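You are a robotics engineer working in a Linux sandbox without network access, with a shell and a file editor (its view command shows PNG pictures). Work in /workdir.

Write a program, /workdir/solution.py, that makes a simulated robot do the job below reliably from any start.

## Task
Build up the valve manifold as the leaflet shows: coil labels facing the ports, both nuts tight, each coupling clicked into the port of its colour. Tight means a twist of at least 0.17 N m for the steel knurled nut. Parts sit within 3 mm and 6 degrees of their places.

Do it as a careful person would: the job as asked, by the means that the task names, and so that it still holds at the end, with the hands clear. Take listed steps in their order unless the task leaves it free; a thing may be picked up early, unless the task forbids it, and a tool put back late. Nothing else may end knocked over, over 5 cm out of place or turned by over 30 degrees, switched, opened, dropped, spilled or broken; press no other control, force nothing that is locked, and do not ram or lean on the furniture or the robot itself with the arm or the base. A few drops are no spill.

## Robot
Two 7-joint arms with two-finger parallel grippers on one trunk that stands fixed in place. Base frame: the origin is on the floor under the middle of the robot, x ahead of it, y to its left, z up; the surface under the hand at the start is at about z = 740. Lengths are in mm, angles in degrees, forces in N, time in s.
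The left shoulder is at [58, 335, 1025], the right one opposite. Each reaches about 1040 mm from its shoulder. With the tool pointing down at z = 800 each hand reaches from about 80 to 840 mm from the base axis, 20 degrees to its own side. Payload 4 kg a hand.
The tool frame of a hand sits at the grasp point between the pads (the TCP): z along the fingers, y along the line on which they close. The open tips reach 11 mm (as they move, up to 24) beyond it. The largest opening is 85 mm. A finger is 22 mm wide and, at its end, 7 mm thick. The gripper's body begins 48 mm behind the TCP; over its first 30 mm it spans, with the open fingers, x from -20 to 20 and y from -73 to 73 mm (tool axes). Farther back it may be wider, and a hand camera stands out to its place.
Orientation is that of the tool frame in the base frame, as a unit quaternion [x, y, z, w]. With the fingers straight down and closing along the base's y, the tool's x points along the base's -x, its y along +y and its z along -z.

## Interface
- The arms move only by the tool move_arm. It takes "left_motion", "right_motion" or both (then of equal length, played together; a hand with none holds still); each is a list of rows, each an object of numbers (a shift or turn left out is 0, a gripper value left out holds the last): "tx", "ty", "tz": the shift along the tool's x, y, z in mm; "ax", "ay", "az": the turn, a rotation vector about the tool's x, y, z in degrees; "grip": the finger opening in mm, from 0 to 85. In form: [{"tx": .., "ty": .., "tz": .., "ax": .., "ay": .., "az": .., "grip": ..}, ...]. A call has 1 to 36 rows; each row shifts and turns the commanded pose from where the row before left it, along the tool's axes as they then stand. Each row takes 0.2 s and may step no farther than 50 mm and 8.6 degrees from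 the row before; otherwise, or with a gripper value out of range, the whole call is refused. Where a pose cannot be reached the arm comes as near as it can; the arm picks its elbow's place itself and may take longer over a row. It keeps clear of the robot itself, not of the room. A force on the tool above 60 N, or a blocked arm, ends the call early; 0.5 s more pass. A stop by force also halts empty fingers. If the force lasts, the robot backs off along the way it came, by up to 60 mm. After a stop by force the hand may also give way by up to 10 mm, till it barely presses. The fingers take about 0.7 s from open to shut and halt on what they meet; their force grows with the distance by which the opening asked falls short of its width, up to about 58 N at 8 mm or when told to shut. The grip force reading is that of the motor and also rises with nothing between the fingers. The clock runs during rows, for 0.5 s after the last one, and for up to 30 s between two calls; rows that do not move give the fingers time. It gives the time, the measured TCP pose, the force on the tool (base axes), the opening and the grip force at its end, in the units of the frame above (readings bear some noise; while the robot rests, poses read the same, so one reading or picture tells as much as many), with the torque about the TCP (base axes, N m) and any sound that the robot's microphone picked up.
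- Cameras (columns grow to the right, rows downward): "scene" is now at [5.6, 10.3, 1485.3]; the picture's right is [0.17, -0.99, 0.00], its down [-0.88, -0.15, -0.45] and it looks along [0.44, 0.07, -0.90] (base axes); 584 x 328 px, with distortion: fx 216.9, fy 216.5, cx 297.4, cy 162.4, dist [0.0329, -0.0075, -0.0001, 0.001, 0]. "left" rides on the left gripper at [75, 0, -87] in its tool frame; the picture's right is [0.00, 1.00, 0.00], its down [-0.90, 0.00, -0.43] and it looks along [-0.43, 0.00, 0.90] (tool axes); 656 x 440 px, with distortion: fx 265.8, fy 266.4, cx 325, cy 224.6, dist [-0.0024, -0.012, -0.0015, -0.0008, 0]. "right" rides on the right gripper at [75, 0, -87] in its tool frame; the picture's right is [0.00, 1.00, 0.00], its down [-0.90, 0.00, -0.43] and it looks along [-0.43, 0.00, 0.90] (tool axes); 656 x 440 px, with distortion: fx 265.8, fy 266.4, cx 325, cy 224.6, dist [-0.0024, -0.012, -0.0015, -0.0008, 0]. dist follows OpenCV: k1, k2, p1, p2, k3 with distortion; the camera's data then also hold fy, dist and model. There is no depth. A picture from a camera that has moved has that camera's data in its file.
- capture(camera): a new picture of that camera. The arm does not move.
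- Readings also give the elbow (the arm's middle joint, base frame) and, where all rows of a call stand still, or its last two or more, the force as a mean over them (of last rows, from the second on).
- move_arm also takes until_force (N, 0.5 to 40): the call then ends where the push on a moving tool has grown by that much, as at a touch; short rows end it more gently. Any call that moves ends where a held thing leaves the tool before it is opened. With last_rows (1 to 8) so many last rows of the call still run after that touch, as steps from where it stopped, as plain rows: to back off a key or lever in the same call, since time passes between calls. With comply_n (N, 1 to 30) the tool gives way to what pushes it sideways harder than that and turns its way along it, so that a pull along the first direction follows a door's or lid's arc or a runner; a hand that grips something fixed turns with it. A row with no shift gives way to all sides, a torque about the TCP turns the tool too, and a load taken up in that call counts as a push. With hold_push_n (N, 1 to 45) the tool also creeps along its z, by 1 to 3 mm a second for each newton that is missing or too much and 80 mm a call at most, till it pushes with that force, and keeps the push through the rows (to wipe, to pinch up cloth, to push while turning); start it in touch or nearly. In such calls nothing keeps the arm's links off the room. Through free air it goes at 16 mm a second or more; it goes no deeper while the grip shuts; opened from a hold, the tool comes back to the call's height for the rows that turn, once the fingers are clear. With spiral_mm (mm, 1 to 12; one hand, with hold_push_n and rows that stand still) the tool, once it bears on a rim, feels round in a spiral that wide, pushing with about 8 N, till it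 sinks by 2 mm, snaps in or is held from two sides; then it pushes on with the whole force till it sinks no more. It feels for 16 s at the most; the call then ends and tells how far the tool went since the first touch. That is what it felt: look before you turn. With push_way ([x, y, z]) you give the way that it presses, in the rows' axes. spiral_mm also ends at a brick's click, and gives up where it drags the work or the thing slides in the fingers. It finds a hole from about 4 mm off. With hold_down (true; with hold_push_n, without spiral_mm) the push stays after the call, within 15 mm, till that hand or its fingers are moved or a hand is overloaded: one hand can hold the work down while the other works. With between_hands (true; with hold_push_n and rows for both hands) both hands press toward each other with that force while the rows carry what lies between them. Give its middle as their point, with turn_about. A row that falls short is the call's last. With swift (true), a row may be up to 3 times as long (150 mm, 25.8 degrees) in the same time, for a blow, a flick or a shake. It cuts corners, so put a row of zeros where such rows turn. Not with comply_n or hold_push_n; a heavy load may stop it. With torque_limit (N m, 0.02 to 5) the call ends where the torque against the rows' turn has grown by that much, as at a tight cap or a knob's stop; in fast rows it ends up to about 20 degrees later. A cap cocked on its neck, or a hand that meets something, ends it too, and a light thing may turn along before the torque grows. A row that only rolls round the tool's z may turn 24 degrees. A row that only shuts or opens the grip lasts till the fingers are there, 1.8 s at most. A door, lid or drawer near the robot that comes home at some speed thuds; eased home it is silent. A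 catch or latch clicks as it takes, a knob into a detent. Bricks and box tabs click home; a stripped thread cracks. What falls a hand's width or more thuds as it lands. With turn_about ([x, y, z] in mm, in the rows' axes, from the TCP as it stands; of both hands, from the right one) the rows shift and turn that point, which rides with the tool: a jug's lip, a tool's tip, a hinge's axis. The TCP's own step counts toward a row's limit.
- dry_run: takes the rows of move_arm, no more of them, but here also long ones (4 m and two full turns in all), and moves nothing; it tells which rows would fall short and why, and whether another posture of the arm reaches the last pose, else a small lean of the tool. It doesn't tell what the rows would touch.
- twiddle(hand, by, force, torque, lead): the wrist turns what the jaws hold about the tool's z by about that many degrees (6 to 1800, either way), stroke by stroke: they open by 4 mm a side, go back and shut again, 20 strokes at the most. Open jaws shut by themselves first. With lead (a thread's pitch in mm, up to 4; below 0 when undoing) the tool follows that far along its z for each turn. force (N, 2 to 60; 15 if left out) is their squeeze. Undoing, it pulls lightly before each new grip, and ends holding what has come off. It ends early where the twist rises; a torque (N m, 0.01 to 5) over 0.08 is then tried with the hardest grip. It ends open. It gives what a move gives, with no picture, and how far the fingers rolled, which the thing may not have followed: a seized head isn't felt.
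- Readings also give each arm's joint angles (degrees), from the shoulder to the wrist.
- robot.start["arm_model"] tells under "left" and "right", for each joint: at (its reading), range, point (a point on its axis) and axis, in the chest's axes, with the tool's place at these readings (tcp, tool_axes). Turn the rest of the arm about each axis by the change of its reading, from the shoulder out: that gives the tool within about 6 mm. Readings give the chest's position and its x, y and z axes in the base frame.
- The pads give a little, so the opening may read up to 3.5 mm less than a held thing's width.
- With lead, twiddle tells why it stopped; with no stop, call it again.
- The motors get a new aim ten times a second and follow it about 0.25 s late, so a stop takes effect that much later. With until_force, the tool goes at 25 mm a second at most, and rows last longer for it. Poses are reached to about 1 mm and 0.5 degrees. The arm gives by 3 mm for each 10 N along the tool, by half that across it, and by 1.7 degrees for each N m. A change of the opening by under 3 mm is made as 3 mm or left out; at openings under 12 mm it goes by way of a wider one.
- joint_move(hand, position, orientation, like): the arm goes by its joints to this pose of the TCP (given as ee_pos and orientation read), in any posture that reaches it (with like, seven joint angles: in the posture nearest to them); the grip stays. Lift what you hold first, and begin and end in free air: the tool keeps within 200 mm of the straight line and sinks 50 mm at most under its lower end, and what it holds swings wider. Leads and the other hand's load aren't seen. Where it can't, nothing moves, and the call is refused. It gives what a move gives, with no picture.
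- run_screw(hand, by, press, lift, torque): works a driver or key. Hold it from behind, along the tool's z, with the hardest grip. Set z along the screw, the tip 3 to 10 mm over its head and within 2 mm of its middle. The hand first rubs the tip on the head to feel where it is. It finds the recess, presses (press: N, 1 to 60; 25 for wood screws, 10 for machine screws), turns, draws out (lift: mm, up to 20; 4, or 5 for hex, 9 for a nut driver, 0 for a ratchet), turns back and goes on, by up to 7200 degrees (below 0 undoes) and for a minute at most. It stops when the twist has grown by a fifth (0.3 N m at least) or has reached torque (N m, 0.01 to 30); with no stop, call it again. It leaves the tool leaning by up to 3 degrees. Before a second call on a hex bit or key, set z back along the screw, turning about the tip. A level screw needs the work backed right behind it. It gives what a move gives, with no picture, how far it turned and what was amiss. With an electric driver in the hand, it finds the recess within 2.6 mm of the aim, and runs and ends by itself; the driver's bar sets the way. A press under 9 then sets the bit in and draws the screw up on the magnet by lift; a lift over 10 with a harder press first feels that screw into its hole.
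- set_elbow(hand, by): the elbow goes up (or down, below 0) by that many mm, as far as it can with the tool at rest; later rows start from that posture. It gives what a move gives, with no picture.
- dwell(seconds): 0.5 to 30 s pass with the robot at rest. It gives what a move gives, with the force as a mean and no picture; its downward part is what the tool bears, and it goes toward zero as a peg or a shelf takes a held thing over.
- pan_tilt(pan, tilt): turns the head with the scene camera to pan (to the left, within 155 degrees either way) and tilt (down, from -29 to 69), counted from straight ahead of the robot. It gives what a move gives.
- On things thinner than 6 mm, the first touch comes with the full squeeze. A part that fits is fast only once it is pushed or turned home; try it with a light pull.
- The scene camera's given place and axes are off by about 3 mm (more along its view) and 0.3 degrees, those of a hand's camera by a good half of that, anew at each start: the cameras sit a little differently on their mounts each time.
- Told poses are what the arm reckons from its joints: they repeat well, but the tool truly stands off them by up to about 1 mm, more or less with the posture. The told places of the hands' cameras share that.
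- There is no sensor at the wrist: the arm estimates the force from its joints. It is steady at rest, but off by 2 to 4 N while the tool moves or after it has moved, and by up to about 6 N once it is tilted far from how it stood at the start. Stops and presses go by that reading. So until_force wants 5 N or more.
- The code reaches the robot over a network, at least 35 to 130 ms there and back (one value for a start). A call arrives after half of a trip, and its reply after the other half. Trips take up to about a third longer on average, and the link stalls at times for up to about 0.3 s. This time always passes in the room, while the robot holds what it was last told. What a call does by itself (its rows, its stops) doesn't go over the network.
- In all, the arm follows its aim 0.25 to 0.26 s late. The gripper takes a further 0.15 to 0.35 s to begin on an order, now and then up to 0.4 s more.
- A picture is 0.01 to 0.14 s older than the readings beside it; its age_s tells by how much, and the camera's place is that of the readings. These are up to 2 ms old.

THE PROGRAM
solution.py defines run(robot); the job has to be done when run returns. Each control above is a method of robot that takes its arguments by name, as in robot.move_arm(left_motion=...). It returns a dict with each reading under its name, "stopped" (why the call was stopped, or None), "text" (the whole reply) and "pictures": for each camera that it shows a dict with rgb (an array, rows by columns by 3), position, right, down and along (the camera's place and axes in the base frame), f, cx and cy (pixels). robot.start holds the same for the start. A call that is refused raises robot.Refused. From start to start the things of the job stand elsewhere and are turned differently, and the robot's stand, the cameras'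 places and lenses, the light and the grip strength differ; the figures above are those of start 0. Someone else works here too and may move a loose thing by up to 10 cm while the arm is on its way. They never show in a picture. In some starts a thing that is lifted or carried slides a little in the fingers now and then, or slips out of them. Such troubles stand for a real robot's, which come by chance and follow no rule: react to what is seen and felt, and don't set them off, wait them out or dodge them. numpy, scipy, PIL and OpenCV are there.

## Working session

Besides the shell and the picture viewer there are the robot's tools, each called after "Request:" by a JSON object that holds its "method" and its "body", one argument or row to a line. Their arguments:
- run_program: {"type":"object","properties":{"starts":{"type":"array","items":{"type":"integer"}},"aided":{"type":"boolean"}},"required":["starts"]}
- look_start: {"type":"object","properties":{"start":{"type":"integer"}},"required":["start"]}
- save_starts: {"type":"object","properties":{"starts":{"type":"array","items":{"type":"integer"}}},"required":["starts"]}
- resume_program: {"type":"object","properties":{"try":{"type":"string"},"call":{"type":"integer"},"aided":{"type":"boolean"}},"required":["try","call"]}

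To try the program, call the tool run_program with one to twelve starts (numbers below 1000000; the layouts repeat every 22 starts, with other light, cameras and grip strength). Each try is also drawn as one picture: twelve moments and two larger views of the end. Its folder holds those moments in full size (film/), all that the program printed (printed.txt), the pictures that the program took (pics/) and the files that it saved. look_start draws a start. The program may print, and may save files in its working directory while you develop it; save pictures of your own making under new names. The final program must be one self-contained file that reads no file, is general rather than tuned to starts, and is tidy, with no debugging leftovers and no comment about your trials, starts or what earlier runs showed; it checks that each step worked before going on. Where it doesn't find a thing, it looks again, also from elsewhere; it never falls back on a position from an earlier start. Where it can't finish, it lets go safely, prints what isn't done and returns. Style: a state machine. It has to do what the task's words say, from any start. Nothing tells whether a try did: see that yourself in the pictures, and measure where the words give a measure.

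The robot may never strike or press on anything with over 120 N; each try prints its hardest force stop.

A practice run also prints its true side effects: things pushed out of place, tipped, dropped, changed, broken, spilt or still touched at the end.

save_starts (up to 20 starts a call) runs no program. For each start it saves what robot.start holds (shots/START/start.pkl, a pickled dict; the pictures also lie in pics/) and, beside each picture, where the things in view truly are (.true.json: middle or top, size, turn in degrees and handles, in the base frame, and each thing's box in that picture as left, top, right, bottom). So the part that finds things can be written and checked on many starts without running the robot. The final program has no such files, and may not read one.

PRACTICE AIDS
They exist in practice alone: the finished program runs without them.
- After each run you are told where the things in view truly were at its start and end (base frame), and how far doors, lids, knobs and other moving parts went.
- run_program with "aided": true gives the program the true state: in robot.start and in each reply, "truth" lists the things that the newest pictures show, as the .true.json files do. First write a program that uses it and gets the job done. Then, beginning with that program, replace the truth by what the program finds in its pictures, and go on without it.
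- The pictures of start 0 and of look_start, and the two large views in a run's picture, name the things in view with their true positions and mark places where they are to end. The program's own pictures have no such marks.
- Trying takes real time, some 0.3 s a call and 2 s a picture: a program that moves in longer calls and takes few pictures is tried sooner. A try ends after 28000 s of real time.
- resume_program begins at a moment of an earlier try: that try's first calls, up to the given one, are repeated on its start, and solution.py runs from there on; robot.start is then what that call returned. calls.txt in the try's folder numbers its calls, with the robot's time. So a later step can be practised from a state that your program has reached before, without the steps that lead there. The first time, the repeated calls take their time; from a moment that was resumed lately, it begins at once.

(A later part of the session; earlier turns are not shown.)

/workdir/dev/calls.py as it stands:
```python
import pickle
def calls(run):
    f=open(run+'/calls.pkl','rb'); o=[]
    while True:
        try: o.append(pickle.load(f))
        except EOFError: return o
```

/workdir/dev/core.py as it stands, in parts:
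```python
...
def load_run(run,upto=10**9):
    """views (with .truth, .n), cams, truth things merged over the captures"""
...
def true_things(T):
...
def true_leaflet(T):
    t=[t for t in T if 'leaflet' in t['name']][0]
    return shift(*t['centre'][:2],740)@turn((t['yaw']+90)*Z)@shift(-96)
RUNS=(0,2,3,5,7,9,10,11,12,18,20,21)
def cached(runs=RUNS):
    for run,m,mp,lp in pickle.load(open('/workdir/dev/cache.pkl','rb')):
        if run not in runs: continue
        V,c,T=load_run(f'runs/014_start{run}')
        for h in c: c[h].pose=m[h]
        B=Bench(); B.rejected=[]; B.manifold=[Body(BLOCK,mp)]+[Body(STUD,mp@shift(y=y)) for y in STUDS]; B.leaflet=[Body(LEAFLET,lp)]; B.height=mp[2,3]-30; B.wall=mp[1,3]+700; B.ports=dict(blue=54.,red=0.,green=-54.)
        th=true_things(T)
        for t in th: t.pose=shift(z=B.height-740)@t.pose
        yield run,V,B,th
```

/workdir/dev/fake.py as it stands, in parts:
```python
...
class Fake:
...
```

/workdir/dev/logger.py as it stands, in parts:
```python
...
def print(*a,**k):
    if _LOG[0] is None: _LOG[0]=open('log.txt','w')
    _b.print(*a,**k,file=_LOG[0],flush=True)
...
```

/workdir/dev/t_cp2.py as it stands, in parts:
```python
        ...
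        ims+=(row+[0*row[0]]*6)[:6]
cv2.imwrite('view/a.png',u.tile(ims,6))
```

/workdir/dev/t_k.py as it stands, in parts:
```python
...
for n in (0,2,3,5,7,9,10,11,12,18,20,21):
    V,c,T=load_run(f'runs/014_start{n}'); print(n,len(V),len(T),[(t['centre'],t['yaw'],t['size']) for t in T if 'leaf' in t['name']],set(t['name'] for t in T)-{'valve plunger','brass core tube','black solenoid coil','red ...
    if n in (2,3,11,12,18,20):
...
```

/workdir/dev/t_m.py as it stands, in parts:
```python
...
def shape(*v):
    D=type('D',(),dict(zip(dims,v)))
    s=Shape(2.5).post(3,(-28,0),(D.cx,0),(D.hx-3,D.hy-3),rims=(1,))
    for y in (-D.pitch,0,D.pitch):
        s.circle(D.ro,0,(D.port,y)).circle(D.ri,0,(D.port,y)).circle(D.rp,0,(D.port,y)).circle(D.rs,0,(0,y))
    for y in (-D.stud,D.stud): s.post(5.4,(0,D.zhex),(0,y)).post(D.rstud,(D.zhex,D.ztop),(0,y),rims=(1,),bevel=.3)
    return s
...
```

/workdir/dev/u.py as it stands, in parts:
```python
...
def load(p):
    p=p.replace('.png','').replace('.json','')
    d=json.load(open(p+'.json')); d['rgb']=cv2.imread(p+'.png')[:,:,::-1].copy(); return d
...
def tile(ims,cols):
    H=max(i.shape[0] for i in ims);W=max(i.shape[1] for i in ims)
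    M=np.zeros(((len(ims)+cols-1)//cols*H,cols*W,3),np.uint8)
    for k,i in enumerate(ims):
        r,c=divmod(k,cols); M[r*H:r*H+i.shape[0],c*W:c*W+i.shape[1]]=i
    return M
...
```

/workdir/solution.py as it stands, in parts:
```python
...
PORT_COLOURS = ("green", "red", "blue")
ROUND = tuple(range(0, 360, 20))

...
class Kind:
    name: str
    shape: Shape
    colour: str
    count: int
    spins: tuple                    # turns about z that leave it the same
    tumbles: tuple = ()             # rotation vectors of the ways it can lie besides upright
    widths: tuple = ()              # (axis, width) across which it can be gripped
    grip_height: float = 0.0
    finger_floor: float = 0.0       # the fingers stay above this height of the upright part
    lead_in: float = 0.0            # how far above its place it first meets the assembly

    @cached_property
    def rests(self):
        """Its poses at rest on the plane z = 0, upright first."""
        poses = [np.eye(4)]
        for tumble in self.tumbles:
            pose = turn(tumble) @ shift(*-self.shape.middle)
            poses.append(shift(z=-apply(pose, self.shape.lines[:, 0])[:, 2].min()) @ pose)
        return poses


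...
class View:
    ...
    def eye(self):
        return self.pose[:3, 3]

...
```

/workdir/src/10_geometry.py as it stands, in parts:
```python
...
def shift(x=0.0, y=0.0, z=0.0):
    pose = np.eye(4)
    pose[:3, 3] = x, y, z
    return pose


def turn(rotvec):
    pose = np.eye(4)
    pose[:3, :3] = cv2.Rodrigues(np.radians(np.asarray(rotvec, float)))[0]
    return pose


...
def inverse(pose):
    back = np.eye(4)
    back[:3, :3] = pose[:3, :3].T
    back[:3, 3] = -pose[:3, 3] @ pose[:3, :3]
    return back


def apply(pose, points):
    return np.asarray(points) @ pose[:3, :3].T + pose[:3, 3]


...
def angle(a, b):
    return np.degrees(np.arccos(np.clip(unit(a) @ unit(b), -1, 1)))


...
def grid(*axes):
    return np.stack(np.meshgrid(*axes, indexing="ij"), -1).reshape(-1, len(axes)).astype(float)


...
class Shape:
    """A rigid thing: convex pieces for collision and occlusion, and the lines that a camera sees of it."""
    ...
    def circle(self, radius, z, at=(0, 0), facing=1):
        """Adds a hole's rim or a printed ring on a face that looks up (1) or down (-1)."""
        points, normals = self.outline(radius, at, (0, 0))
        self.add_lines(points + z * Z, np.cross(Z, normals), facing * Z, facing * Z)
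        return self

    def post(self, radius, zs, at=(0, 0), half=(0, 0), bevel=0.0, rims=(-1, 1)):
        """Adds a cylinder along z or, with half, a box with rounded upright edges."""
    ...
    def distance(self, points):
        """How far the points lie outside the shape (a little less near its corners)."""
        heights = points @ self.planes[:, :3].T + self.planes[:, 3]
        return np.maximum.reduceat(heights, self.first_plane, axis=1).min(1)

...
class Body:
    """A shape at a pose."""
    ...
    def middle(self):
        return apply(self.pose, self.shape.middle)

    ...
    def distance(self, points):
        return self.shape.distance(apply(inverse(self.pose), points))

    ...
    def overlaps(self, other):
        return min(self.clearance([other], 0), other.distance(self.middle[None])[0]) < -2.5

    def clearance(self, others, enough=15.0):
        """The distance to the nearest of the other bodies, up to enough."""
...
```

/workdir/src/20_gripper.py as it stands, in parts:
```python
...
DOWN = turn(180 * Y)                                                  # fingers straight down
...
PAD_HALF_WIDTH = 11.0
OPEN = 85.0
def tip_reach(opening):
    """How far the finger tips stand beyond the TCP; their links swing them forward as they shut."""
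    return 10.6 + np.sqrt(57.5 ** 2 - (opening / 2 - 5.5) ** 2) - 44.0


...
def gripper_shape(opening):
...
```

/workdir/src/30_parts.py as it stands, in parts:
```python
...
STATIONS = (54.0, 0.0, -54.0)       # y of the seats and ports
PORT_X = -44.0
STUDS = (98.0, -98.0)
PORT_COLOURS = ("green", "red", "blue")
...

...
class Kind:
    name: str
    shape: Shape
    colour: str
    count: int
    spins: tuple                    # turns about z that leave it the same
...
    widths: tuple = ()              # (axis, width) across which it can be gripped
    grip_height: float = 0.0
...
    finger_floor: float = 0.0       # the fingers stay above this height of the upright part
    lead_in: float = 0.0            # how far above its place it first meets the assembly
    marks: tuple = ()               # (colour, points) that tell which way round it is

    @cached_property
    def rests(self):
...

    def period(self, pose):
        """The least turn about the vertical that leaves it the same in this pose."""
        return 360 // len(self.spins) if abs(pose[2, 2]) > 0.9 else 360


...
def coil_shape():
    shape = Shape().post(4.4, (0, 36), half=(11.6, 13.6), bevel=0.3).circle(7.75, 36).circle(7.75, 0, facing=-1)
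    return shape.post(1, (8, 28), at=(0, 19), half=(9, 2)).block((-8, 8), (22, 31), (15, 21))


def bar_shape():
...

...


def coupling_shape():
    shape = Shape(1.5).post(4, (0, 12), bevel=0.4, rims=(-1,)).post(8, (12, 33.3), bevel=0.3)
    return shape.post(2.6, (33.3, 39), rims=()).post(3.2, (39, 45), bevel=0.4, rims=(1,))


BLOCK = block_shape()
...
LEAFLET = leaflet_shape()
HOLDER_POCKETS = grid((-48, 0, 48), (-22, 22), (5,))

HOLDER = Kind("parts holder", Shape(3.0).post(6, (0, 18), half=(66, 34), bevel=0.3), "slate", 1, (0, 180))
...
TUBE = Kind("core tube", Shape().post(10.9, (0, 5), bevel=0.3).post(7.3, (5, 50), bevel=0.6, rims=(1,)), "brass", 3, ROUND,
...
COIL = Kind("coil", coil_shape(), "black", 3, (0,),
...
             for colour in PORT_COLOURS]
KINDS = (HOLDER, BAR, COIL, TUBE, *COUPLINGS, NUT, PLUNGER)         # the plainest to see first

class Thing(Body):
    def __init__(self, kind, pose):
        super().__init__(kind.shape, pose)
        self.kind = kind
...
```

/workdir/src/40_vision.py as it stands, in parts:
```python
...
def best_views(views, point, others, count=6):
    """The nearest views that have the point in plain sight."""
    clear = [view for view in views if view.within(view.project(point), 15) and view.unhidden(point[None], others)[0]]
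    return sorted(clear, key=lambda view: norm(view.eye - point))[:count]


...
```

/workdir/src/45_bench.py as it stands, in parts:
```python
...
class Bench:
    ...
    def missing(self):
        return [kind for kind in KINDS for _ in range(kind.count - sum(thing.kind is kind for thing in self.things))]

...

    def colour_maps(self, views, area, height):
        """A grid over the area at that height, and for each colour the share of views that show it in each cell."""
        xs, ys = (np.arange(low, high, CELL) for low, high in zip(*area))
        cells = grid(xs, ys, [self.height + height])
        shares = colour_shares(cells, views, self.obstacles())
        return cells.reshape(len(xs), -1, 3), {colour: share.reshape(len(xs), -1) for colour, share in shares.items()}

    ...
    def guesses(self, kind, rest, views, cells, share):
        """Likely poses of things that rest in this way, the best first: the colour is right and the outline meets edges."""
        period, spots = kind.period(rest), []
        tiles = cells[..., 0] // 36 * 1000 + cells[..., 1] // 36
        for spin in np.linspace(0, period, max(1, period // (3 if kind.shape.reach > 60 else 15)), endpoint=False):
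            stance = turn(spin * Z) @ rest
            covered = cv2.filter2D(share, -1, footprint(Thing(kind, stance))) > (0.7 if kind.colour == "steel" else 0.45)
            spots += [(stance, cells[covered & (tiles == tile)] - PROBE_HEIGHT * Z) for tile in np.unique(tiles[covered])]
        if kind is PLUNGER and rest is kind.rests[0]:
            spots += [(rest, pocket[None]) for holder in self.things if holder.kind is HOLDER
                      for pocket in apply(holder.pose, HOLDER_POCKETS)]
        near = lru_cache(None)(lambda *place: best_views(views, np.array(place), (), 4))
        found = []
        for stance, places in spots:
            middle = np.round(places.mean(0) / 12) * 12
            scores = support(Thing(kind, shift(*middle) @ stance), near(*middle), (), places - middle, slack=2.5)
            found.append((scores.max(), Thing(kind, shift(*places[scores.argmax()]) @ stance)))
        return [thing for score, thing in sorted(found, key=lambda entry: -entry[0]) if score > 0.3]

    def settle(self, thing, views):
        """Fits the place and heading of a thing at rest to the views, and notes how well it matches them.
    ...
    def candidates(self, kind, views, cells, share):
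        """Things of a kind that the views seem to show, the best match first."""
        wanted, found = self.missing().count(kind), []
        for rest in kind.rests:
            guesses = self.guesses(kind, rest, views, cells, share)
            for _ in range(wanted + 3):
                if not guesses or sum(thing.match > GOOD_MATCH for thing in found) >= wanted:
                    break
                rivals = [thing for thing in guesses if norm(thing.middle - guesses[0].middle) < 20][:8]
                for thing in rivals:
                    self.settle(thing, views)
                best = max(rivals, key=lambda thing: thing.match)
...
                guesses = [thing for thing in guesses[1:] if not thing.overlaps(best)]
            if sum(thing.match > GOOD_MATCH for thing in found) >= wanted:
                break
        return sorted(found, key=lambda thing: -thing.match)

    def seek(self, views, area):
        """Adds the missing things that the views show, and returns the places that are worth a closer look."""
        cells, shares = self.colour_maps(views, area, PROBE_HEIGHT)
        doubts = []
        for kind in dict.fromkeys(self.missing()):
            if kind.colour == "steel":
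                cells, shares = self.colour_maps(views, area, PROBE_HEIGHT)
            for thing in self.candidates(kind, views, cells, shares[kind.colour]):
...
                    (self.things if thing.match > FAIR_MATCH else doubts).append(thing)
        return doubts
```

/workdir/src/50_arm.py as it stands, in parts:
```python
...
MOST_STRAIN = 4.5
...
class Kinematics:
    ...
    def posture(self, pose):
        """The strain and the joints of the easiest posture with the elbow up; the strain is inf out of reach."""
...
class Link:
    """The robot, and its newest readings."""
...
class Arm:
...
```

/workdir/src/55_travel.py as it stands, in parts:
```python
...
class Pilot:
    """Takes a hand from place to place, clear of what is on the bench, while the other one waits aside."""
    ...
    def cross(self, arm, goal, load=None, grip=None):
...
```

```bash
cd /workdir && python3 - <<'E'
p='src/45_bench.py'; s=open(p).read()
s=s.replace("found += [best] * (not any(map(best.overlaps, self.obstacles())))","found += [best] * self.has_room_for(best)")
s=s.replace("if kind in self.missing() and not any(map(thing.overlaps, self.things)):","if kind in self.missing() and self.has_room_for(thing):")
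s=s.replace('''    def colour_maps(''','''    def has_room_for(self, thing):
        in_pocket = thing.kind is PLUNGER and abs(thing.lowest - self.height - HOLDER_POCKETS[0, 2]) < 1
        return not any(thing.overlaps(body) for body in self.obstacles() if not (in_pocket and body.shape is HOLDER.shape))

    def colour_maps(''')
s=s.replace("best_views(views, np.array(place), ()))","best_views(views, np.array(place), (), 4))")
open(p,'w').write(s)

p='src/30_parts.py'; s=open(p).read()
s=s.replace("ROUND = tuple(range(0, 360, 20))","ROUND = tuple(range(0, 360, 15))\nUPRIGHT = 0 * Y")
s=s.replace("    tumbles: tuple = ()             # rotation vectors of the ways it can lie besides upright","    tumbles: tuple = (UPRIGHT,)     # rotation vectors of the ways it can rest, the usual one first")
s=s.replace("    grip_height: float = 0.0\n","    grip_height: float = 0.0\n    grip_offsets: tuple = (0,)      # along x\n")
a=s.index('        """Its poses at rest on the plane'); b=s.index('    def period')
s=s[:a]+'''        """Its poses at rest on the plane z = 0, over the origin."""
        poses = [turn(tumble) @ shift(z=-self.shape.middle[2]) for tumble in self.tumbles]
        return [shift(z=-apply(pose, self.shape.skin)[:, 2].min()) @ pose for pose in poses]

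'''+s[b:]
a=s.index('HOLDER = Kind'); b=s.index('KINDS = ')
s=s[:a]+'''HOLDER = Kind("parts holder", Shape(3.0).post(6, (0, 18), half=(66, 34), bevel=0.3), "slate", 1, (0, 180))
PLUNGER = Kind("plunger", Shape().post(4, (0, 2.5), rims=(-1,)).post(4.9, (2.5, 36), bevel=0.4), "steel", 3, ROUND,
               tumbles=(UPRIGHT, 90 * Y), widths=((Y, 10), (Z, 36)), grip_height=20, finger_floor=16, lead_in=14,
               marks=(("black", grid([0], (-1.5, 0, 1.5), [1])),))
TUBE = Kind("core tube", Shape().post(10.9, (0, 5), bevel=0.3).post(7.3, (5, 50), bevel=0.6, rims=(1,)), "brass", 3, ROUND,
            tumbles=(UPRIGHT, 94.6 * Y, 180 * Y), widths=((Y, 14.7),), grip_height=31, finger_floor=23, lead_in=27)
COIL = Kind("coil", coil_shape(), "black", 3, (0,),
            tumbles=(UPRIGHT, 90 * X, 90 * Y), widths=((X, 32), (Z, 36)), grip_height=18, finger_floor=18, lead_in=45,
            marks=(("brass", grid((-6, 0, 6), (25, 28), [18])),))
BAR = Kind("clamp bar", bar_shape(), "red", 1, (0, 180), tumbles=(UPRIGHT, 90 * X), widths=((Y, 26),),
           grip_height=6, grip_offsets=(0, -20, 20, -40, 40), finger_floor=2, lead_in=22)
NUT = Kind("nut", nut_shape(), "steel", 2, ROUND,
           tumbles=(UPRIGHT, 180 * Y, 90 * Y), widths=((Y, 23.2),), grip_height=10, finger_floor=2.5, lead_in=4)
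COUPLINGS = [Kind(f"{colour} coupling", coupling_shape(), colour, 1, ROUND,
                  tumbles=(90 * Y,), widths=((Y, 16), (Z, 45)), grip_height=20, finger_floor=13, lead_in=6.5)
             for colour in PORT_COLOURS]
'''+s[b:]
s=s.replace('''def coupling_shape():''','''def nut_shape():
    return Shape().post(7, (0, 5.5), rims=(-1,)).post(11.7, (5.5, 17), bevel=0.3).circle(3, 17).circle(3, 0, facing=-1)


def coupling_shape():''')
s=s.replace("        self.kind = kind\n","        self.kind = kind\n        self.match = 0.0            # how well it agreed with the pictures\n")
open(p,'w').write(s)
E
cat > src/60_plan.py <<'E'
# ---------------------------------------------------------------- choosing grasps

HOVER = 60.0                        # how far above a grasp the hand arrives and leaves
FINGER_PLAY = 8.0                   # the least by which the fingers open wider than a part


@dataclass(eq=False)
class Grasp:
    hold: np.ndarray                # the tool's pose in the part's frame
    width: float
    cost: float = 0.0


@dataclass(eq=False)
class Reach:
    """A way for an arm to have a part in its grasp at some place."""
    cost: float
    arm: Arm
    grasp: Grasp
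    tool: np.ndarray
    joints: np.ndarray
    opening: float


@dataclass(eq=False)
class Transfer:
    cost: float
    thing: Thing
    pick: Reach
    put: Reach
    home: bool                      # to its place on the manifold, or else to a free spot on the bench


def cheapest(options):
    return min(filter(None, options), key=lambda option: option.cost, default=None)


def is_handy(part, tool):
    """Whether the fingers close level and lean no more than a part in that pose allows."""
    return abs(tool[2, 1]) < 0.1 and angle(tool[:3, 2], -Z) < (62 if part[2, 2] > 0.9 else 50)


def grasp_from_above(tip_height, width):
    return Grasp(shift(z=tip_height + tip_reach(width)) @ DOWN, width)


@lru_cache(maxsize=None)
def grasps(kind):
    """All ways to hold a part, each as deep as the surfaces that it will rest on allow."""
    found = []
    floors = [(np.eye(4), kind.finger_floor)] + [(rest, 1.0) for rest in kind.rests]
    for (rank, (axis, width)), offset, side, pitch in product(enumerate(kind.widths), kind.grip_offsets, (1, -1), ROUND):
        approach = apply(turn(pitch * axis), X if axis[2] else -Z)
        tips = shift(offset, 0, width / 2 if axis[2] else kind.grip_height)
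        tips[:3, :3] = np.c_[np.cross(side * axis, approach), side * axis, approach]
        depths = [(at[2, 3] - floor - PAD_HALF_WIDTH * abs(at[2, 0])) / -at[2, 2]
                  for rest, floor in floors for at in [rest @ tips] if is_handy(rest, at)]
        hold = tips @ shift(z=min(depths + [10]) - tip_reach(width))
        twins = np.array([turn(spin * Z) @ hold for spin in kind.spins])
        if depths and not any(np.abs(twins - other.hold).max((1, 2)).min() < 0.01 for other in found):
            found.append(Grasp(hold, width, 2 * rank + (offset / 25) ** 2 + min(0, *depths) ** 2 / 60))
    return found


class Planner:
    """Finds how to bring a part to its place: at once, by way of a free spot, or after clearing a neighbour away."""

    DETOUR = 4.0                    # the cost of putting a part down on the way

    def __init__(self, arms, bench):
        self.arms, self.bench = arms, bench

    def room(self, tool, width, obstacles):
        """How far the hand, a little open, stays from everything."""
        hand = Body(gripper_shape(round(width + FINGER_PLAY)), tool)
        housing = apply(tool, hand.shape.skin[hand.shape.skin[:, 2] < -60])
        return min(hand.clearance(obstacles, 16), housing[:, 2].min() - self.bench.height - 8)

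    def reach(self, arm, grasp, kind, pose, obstacles, like=None):
        """The arm's best way to this grasp of a part at the pose, or None; like is a posture to keep near."""
        options, best = [], None
        for spin in kind.spins:
            tool = pose @ turn(spin * Z) @ grasp.hold
            if is_handy(pose, tool):
                strain, joints = arm.kinematics.posture(tool)
                if strain < MOST_STRAIN:
                    strain = max(strain, arm.kinematics.posture(shift(z=HOVER) @ tool)[0])
                if strain < MOST_STRAIN:
                    change = norm(joints - (arm.joints if like is None else like))
                    options.append((strain + change / 500 + (angle(tool[:3, 2], -Z) / 30) ** 2 + grasp.cost, tool, joints))
        for cost, tool, joints in sorted(options, key=lambda option: option[0]):
            if best and cost > best.cost - 0.1:
                break
            room = self.room(tool, grasp.width, obstacles)
            if room > 1.5:
                opening = min(OPEN, grasp.width + FINGER_PLAY + max(0, room - 4))
                best = cheapest([best, Reach(cost + 8 * (1 - room / 16) ** 3, arm, grasp, tool, joints, opening)])
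        return best

    def reaches(self, choice, kind, pose, obstacles):
        """The arms' ways to each grasp of the choice, the best first."""
        found = (self.reach(arm, grasp, kind, pose, obstacles) for arm, grasp in product(self.arms, choice))
        return sorted(filter(None, found), key=lambda reach: reach.cost)

    def free_spots(self, obstacles, count=5):
        """Places on the bench with room round them, near both arms."""
        spots = grid(np.arange(max(350, self.bench.area[0][0] + 70), 640, 15), np.arange(-330, 260, 15), [self.bench.height])
        room = np.min([body.distance(spots + 3 * Z) for body in obstacles], 0)
        far = np.max([norm((spots - arm.kinematics.shoulder)[:, :2], axis=1) for arm in self.arms], 0)
        merit = np.minimum(room, 100) - 0.3 * np.maximum(far - 540, 0)
        for _ in range(count):
            spot = spots[merit.argmax()]
            merit[norm(spots - spot, axis=1) < 60] = -np.inf
            yield spot

    def stopovers(self, thing, picks):
        """Ways to put a thing down on a free spot."""
        kind, obstacles = thing.kind, self.bench.obstacles(but=thing)
        for spot, (rank, rest) in product(self.free_spots(obstacles), enumerate(kind.rests)):
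            for spin in range(0, kind.period(rest), 30):
                pose = shift(*spot) @ turn(spin * Z) @ rest
                if Thing(kind, pose).clearance(obstacles, 15) >= 15:
                    puts = [(pick, self.reach(pick.arm, pick.grasp, kind, pose, obstacles, pick.joints)) for pick in picks[:4]]
                    best = cheapest(Transfer(pick.cost + put.cost + self.DETOUR * (1 + rank), thing, pick, put, False)
                                    for pick, put in puts if put)
                    if best:
                        yield best, pose

    def direct(self, thing, place):
        obstacles, choice = self.bench.obstacles(but=thing), fitting_grasps(thing.kind)
        picks = self.reaches(choice, thing.kind, thing.pose, obstacles)
        best = None
        for pick in picks:
            if not best or pick.cost < best.cost:
                put = self.reach(pick.arm, pick.grasp, thing.kind, place, obstacles, pick.joints)
                best = cheapest([best, put and Transfer(pick.cost + put.cost, thing, pick, put, True)])
        return best

    def relay(self, thing, place):
        """The best first leg of a way by a free spot; failing that, one that leaves the thing more upright."""
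        kind, obstacles = thing.kind, self.bench.obstacles(but=thing)
        puts = self.reaches(fitting_grasps(kind), kind, place, obstacles)[:4]
        best = None
        for leg, pose in self.stopovers(thing, self.reaches(grasps(kind), kind, thing.pose, obstacles) if puts else []):
            if not best or leg.cost + puts[0].cost < best.cost:
                onward = [(self.reach(put.arm, put.grasp, kind, pose, obstacles, put.joints), put) for put in puts]
                leg.cost += min([pick.cost + put.cost for pick, put in onward if pick],
                                default=50 if pose[2, 2] > thing.pose[2, 2] + 0.5 else np.inf)
                best = cheapest([best, leg if leg.cost < np.inf else None])
        return best

    def clearing(self, thing, loose):
        """A way to take a loose neighbour away that keeps the hand from the thing."""
        for other in sorted(loose, key=lambda other: other.distance(thing.middle[None])[0])[1:4]:
            if other.clearance([thing], 50) < 50:
                picks = self.reaches(grasps(other.kind), other.kind, other.pose, self.bench.obstacles(but=other))
                leg = cheapest(leg for leg, _ in self.stopovers(other, picks))
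                if leg:
                    return leg
        return None

    def next_transfer(self, kind, place, loose):
        things = [thing for thing in loose if thing.kind is kind]
        best = cheapest(self.direct(thing, place) for thing in things)
        if not best or best.cost > 2 * self.DETOUR:
            best = cheapest([best] + [self.relay(thing, place) for thing in things])
        return best or cheapest(self.clearing(thing, loose) for thing in things)


def fitting_grasps(kind):
    """The grasps in which a part can be fitted; a nut is turned in its grasp, so the hand has to be on its axis."""
    return [grasp for grasp in grasps(kind) if kind is not NUT or grasp.hold[2, 2] < -0.999]


E
cat > dev/t_plan.py <<'E'
from core import *
exec(open('dev/fake.py').read())
SL=[(PLUNGER,shift(0,y,-14)) for y in STATIONS]+[(TUBE,shift(0,y,-5)) for y in STATIONS]+[(COIL,shift(0,y,0)@turn(-90*Z)) for y in STATIONS]+[(BAR,shift(0,0,36)@turn(90*Z))]+[(NUT,shift(0,y,54)) for y in STUDS]+[(k,shift(PORT_X,y,-6.5)) for k,y in zip(COUPLINGS,(-54,0,54))]
print({k.name:len(grasps(k)) for k in KINDS})
FIX={(2,'blue coupling'):1,(3,'red coupling'):1,(11,'plunger'):1,(18,'plunger'):1}
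for run,V,B,th in cached(eval(sys.argv[1]) if len(sys.argv)>1 else RUNS):
    B.things=th; M=B.manifold[0].pose; B.area=M[:2, 3] + (-380, -520), M[:2, 3] + (260, 540)
    for t in th:
        if (run,t.kind.name) in FIX and t.pose[2,2]<.5:
            c=[Thing(t.kind,shift(*t.middle)@turn(a*Z)@shift(*-t.middle)@t.pose) for a in (90,-90)]; B.things=[x for x in th if x is not t]
            for x in c: B.settle(x,V)
            t.pose=max(c,key=lambda x:x.match).pose; B.things=th
    L=Link(Fake(run)); arms=[Arm(L,'left'),Arm(L,'right')]; Pilot(arms,B); P=Planner(arms,B); loose=[t for t in th if t.kind is not HOLDER]; t0=time.time(); o=[]
    for kind,seat in SL:
        for _ in range(4):
            T=P.next_transfer(kind,M@seat,loose)
            if not T: o.append('FAIL '+kind.name); break
            o.append(f"{T.thing.kind.name[:3]}{'' if T.home else '>'}:{T.pick.arm.name[0]}{angle(T.pick.tool[:3,2],-Z):.0f}/{angle(T.put.tool[:3,2],-Z):.0f}({T.pick.cost:.1f},{T.put.cost:.1f})".replace('0/0',''))
            T.thing.pose=T.put.tool@inverse(T.put.grasp.hold)
            if T.home: loose.remove(T.thing); break
    print(run,round(time.time()-t0),*o)
E
timeout 500 python3 -u dev/t_plan.py
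```

```text
{'parts holder': 0, 'clamp bar': 45, 'coil': 54, 'core tube': 28, 'green coupling': 29, 'red coupling': 29, 'blue coupling': 29, 'nut': 24, 'plunger': 29}Traceback (most recent call last):
  File "/workdir/dev/t_plan.py", line 6, in <module>
    for run,V,B,th in cached(eval(sys.argv[1]) if len(sys.argv)>1 else RUNS):
                      ~~~~~~^^^^^^^^^^^^^^^^^^^^^^^^^^^^^^^^^^^^^^^^^^^^^^^^
  File "/workdir/dev/core.py", line 103, in cached
    th=true_things(T)
  File "/workdir/dev/core.py", line 89, in true_things
    if t['tilt']>45: P=shift(c[0],c[1],740)@turn((t['yaw']+180)*Z)@k.rests[1]
                                                                   ~~~~~~~^^^
IndexError: list index out of range
```

```bash
cd /workdir && sed -i 's/@k.rests\[1\]/@[r for r in k.rests if abs(r[2,2])<.5][0]/' dev/core.py && timeout 500 python3 -u dev/t_plan.py
```

```text
{'parts holder': 0, 'clamp bar': 45, 'coil': 54, 'core tube': 28, 'green coupling': 29, 'red coupling': 29, 'blue coupling': 29, 'nut': 24, 'plunger': 29}
0 15 plu:r(0.2,5.3) plu:r(0.2,5.3) plu:r(0.4,5.3) cor:r(0.2,1.6) cor:r(0.2,1.6) cor:r(0.2,1.6) coi:l30/30(1.9,3.7) coi:r(0.2,2.4) coi:r15/15(0.6,5.3) cla:r15/15(1.2,2.8) nut:r(0.1,0.8) nut:r(0.2,0.7) gre:l30/60(1.9,6.3) red:l30/60(4.2,6.3) FAIL blue coupling
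2 10 plu:r(0.2,5.3) plu:l15/15(0.4,5.8) plu:r15/15(1.3,5.7) cor:r15/15(0.5,1.9) cor:r15/15(0.5,1.9) cor:l30/30(1.2,2.7) coi:r15/15(0.7,5.2) coi:r(0.3,2.3) coi:r15/15(0.6,5.3) cla:r15/15(1.1,2.8) nut:r(0.6,0.9) nut:r(3.3,0.8) FAIL green coupling FAIL red coupling FAIL blue coupling
3 12 plu:r(0.1,5.3) plu:r(0.1,5.3) plu:l15/15(4.6,5.7) cor:r(0.1,1.6) cor:r15/15(0.4,1.9) cor:r(1.1,1.6) coi:r30/30(1.8,3.4) coi:r(0.1,2.4) coi:r15/15(0.6,5.2) cla:l30/30(3.0,3.4) nut:r(0.1,0.7) nut:r(0.1,0.7) gre:l45/45(2.9,4.2) FAIL red coupling blu:l45/45(2.8,4.1)
5 9 plu:r(0.2,5.4) plu:l15/15(0.4,5.6) plu:l15/15(0.4,5.9) cor:r(0.2,1.6) cor:r(0.2,1.6) cor:r(0.2,1.6) coi:l30/30(1.9,3.3) coi:r(0.3,2.3) coi:r15/15(0.7,5.4) cla:r30/30(3.1,3.5) nut:r(0.2,1.2) nut>:r15/15(0.4,0.4) nut:r(0.2,0.8) gre:r45/45(2.9,4.0) FAIL red coupling blu:l45/45(2.5,4.0)
7 10 plu:r(0.2,5.3) plu:r(0.2,5.3) plu:l30/30(1.2,6.4) cor:r(0.2,1.7) cor:l30/30(1.1,2.7) cor:l30/30(1.1,4.1) coi:l30/30(1.9,3.3) coi:r(0.3,2.3) coi:r15/15(0.7,6.2) FAIL clamp bar nut:r(0.2,0.2) nut:r(0.3,0.1) gre:l45/45(2.5,3.9) blu>:l(0.2,0.1) FAIL red coupling blu:l45/45(2.5,4.0)
9 12 plu:r(0.2,5.3) plu:r(0.2,5.3) plu:r15/15(0.4,5.6) cor:r(0.2,1.6) cor:l15/15(0.4,2.1) cor:r(3.9,1.6) coi:l30/30(2.0,3.6) coi:r(0.1,2.5) coi:r15/15(0.6,5.4) cla:l30/30(2.0,3.5) nut:r(0.2,0.8) nut>:r15/15(0.4,0.5) nut:r(0.2,0.8) gre:r45/45(3.9,4.1) red:l45/45(2.5,4.0) FAIL blue coupling
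10 11 plu:l15/15(0.5,5.5) plu:r15/15(0.5,5.6) plu:r15/15(0.5,5.6) cor:r(0.3,1.6) cor:r(0.3,1.6) cor:r(0.2,1.6) coi:r30/30(2.0,3.8) coi:r(0.3,2.4) coi:r15/15(0.6,5.5) cla:r15/15(1.1,2.8) nut:r(0.2,0.7) nut:r(0.4,0.8) FAIL green coupling FAIL red coupling blu:r45/45(2.6,4.1)
11 10 plu:r(0.2,5.3) plu:r15/15(0.6,5.6) plu:r45/45(3.5,8.1) cor:l15/15(0.4,1.9) cor:l15/15(0.4,1.9) cor:r15/15(0.5,1.9) coi:r15/15(0.6,5.3) coi:r(0.2,2.5) coi:r15/15(0.7,5.4) cla:r45/45(7.6,10.9) nut:r(0.2,0.7) nut>:r15/15(0.6,0.4) nut:r(0.2,0.8) gre:l30/60(1.6,6.3) red:l30/60(1.7,6.3) blu:l30/60(2.4,6.3)
12 13 plu:r(0.2,5.3) plu:r15/15(0.5,5.6) plu:r15/15(0.5,5.6) cor:r(0.2,1.6) cor:r15/15(0.5,1.9) cor:l30/30(1.2,3.8) coi:r30/30(2.1,3.7) coi:r(0.3,2.3) coi:r15/15(0.6,5.3) cla:r15/15(1.1,2.8) nut:r(0.2,0.7) nut:r(0.3,0.7) blu>:r30/30(1.3,1.2) FAIL green coupling FAIL red coupling FAIL blue coupling
18 11 plu:r(0.3,5.4) plu:r(2.7,5.3) gre>:l(2.1,0.1) FAIL plunger cor:r(0.2,1.6) cor:r(0.3,1.6) cor:r(0.3,0.1) coi:l30/30(1.8,3.7) coi:r(0.4,2.7) coi:r15/15(0.7,6.9) cla:l45/45(4.5,6.2) nut:r(0.2,0.7) nut>:r15/15(0.5,0.4) nut:r(0.3,0.8) gre:l30/60(1.7,6.3) red:r45/45(3.9,3.9) blu:l45/45(2.5,4.0)
20 10 plu:r(0.2,5.3) plu:r15/15(0.5,5.6) plu:l30/30(1.2,6.5) cor:r(0.2,1.7) cor:r15/15(0.5,1.9) cor:l45/45(3.6,3.9) coi:r30/30(2.1,3.6) coi:r(0.3,2.3) coi>:r45/45(6.9,4.6) coi:l30/30(2.0,4.0) cla:r45/45(6.5,6.1) nut:r(0.2,0.8) nut:r(0.2,0.8) gre:r45/45(2.7,4.0) red:r45/45(4.5,4.0) FAIL blue coupling
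21 10 plu:r(0.3,5.3) plu:r(0.4,5.3) plu>:l(0.1,0.1) plu:r(0.3,5.4) cor:r(0.3,1.7) cor:r(0.3,1.7) cor:r30/30(1.3,2.7) coi:l30/30(1.8,3.6) coi:r(0.4,2.6) coi:r15/15(0.6,5.3) FAIL clamp bar nut:r(0.2,2.2) FAIL nut gre:l45/45(2.8,4.0) red:l30/60(5.0,6.2) FAIL blue coupling
```

```bash
cd /workdir && cat > dev/t_map.py <<'E'
from core import *
ims=[]
for n in eval(sys.argv[1]):
    T=[]
    for f in glob.glob(f'shots/{n}/**/*.true.json',recursive=True):
        d=json.load(open(f)); d=d if isinstance(d,list) else d.get('things',d)
        for t in d:
            if not any(o['name']==t['name'] and o['centre']==t['centre'] for o in T): T.append(t)
    if n in RUNS: T=load_run(f'runs/014_start{n}')[2]
    th=true_things(T); im=np.full((390,640,3),255,np.uint8); s=.62
    px=lambda P:np.c_[(390-P[:,1])*s,(930-P[:,0])*s].round().astype(np.int32)
    M=[c[2] for c in pickle.load(open('dev/cache.pkl','rb')) if c[0]==n]
    bodies=th+[Body(LEAFLET,true_leaflet(T))]+[Body(BLOCK,m) for m in M]
    col=dict(red=(0,0,255),green=(0,160,0),blue=(255,0,0),brass=(0,170,220),slate=(130,100,80),black=(0,0,0),steel=(200,0,200))
    for b in bodies:
        for c in b.shape.corners: cv2.fillConvexPoly(im,cv2.convexHull(px(apply(b.pose,c))),col[b.kind.colour] if hasattr(b,'kind') else (190,190,190))
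    for y in (335,-335): cv2.circle(im,tuple(px(np.array([[58,y]]))[0].tolist()),int(722*s),(0,200,0))
    cv2.putText(im,f'{n} ({len(th)})',(3,380),0,.6,0); cv2.rectangle(im,(0,0),(639,389),0); ims.append(im)
cv2.imwrite('view/a.png',u.tile(ims,3))
E
python3 dev/t_map.py "[7,21,18,11,20,1,4,6,8,13,14,15,16,17,19]"
```

```text
Traceback (most recent call last):
  File "/workdir/dev/t_map.py", line 13, in <module>
    bodies=th+[Body(LEAFLET,true_leaflet(T))]+[Body(BLOCK,m) for m in M]
                            ~~~~~~~~~~~~^^^
  File "/workdir/dev/core.py", line 94, in true_leaflet
    t=[t for t in T if 'leaflet' in t['name']][0]
      ~~~~~~~~~~~~~~~~~~~~~~~~~~~~~~~~~~~~~~~~^^^
IndexError: list index out of range
```

```bash
cd /workdir && sed -i 's/\[Body(LEAFLET,true_leaflet(T))\]/[Body(LEAFLET,true_leaflet([t])) for t in T if "leaflet" in t["name"]]/' dev/t_map.py && python3 dev/t_map.py "[7,21,18,11,20,1,4,6,8,13,14,15,16,17,19]"
```

```text
(no output)
```

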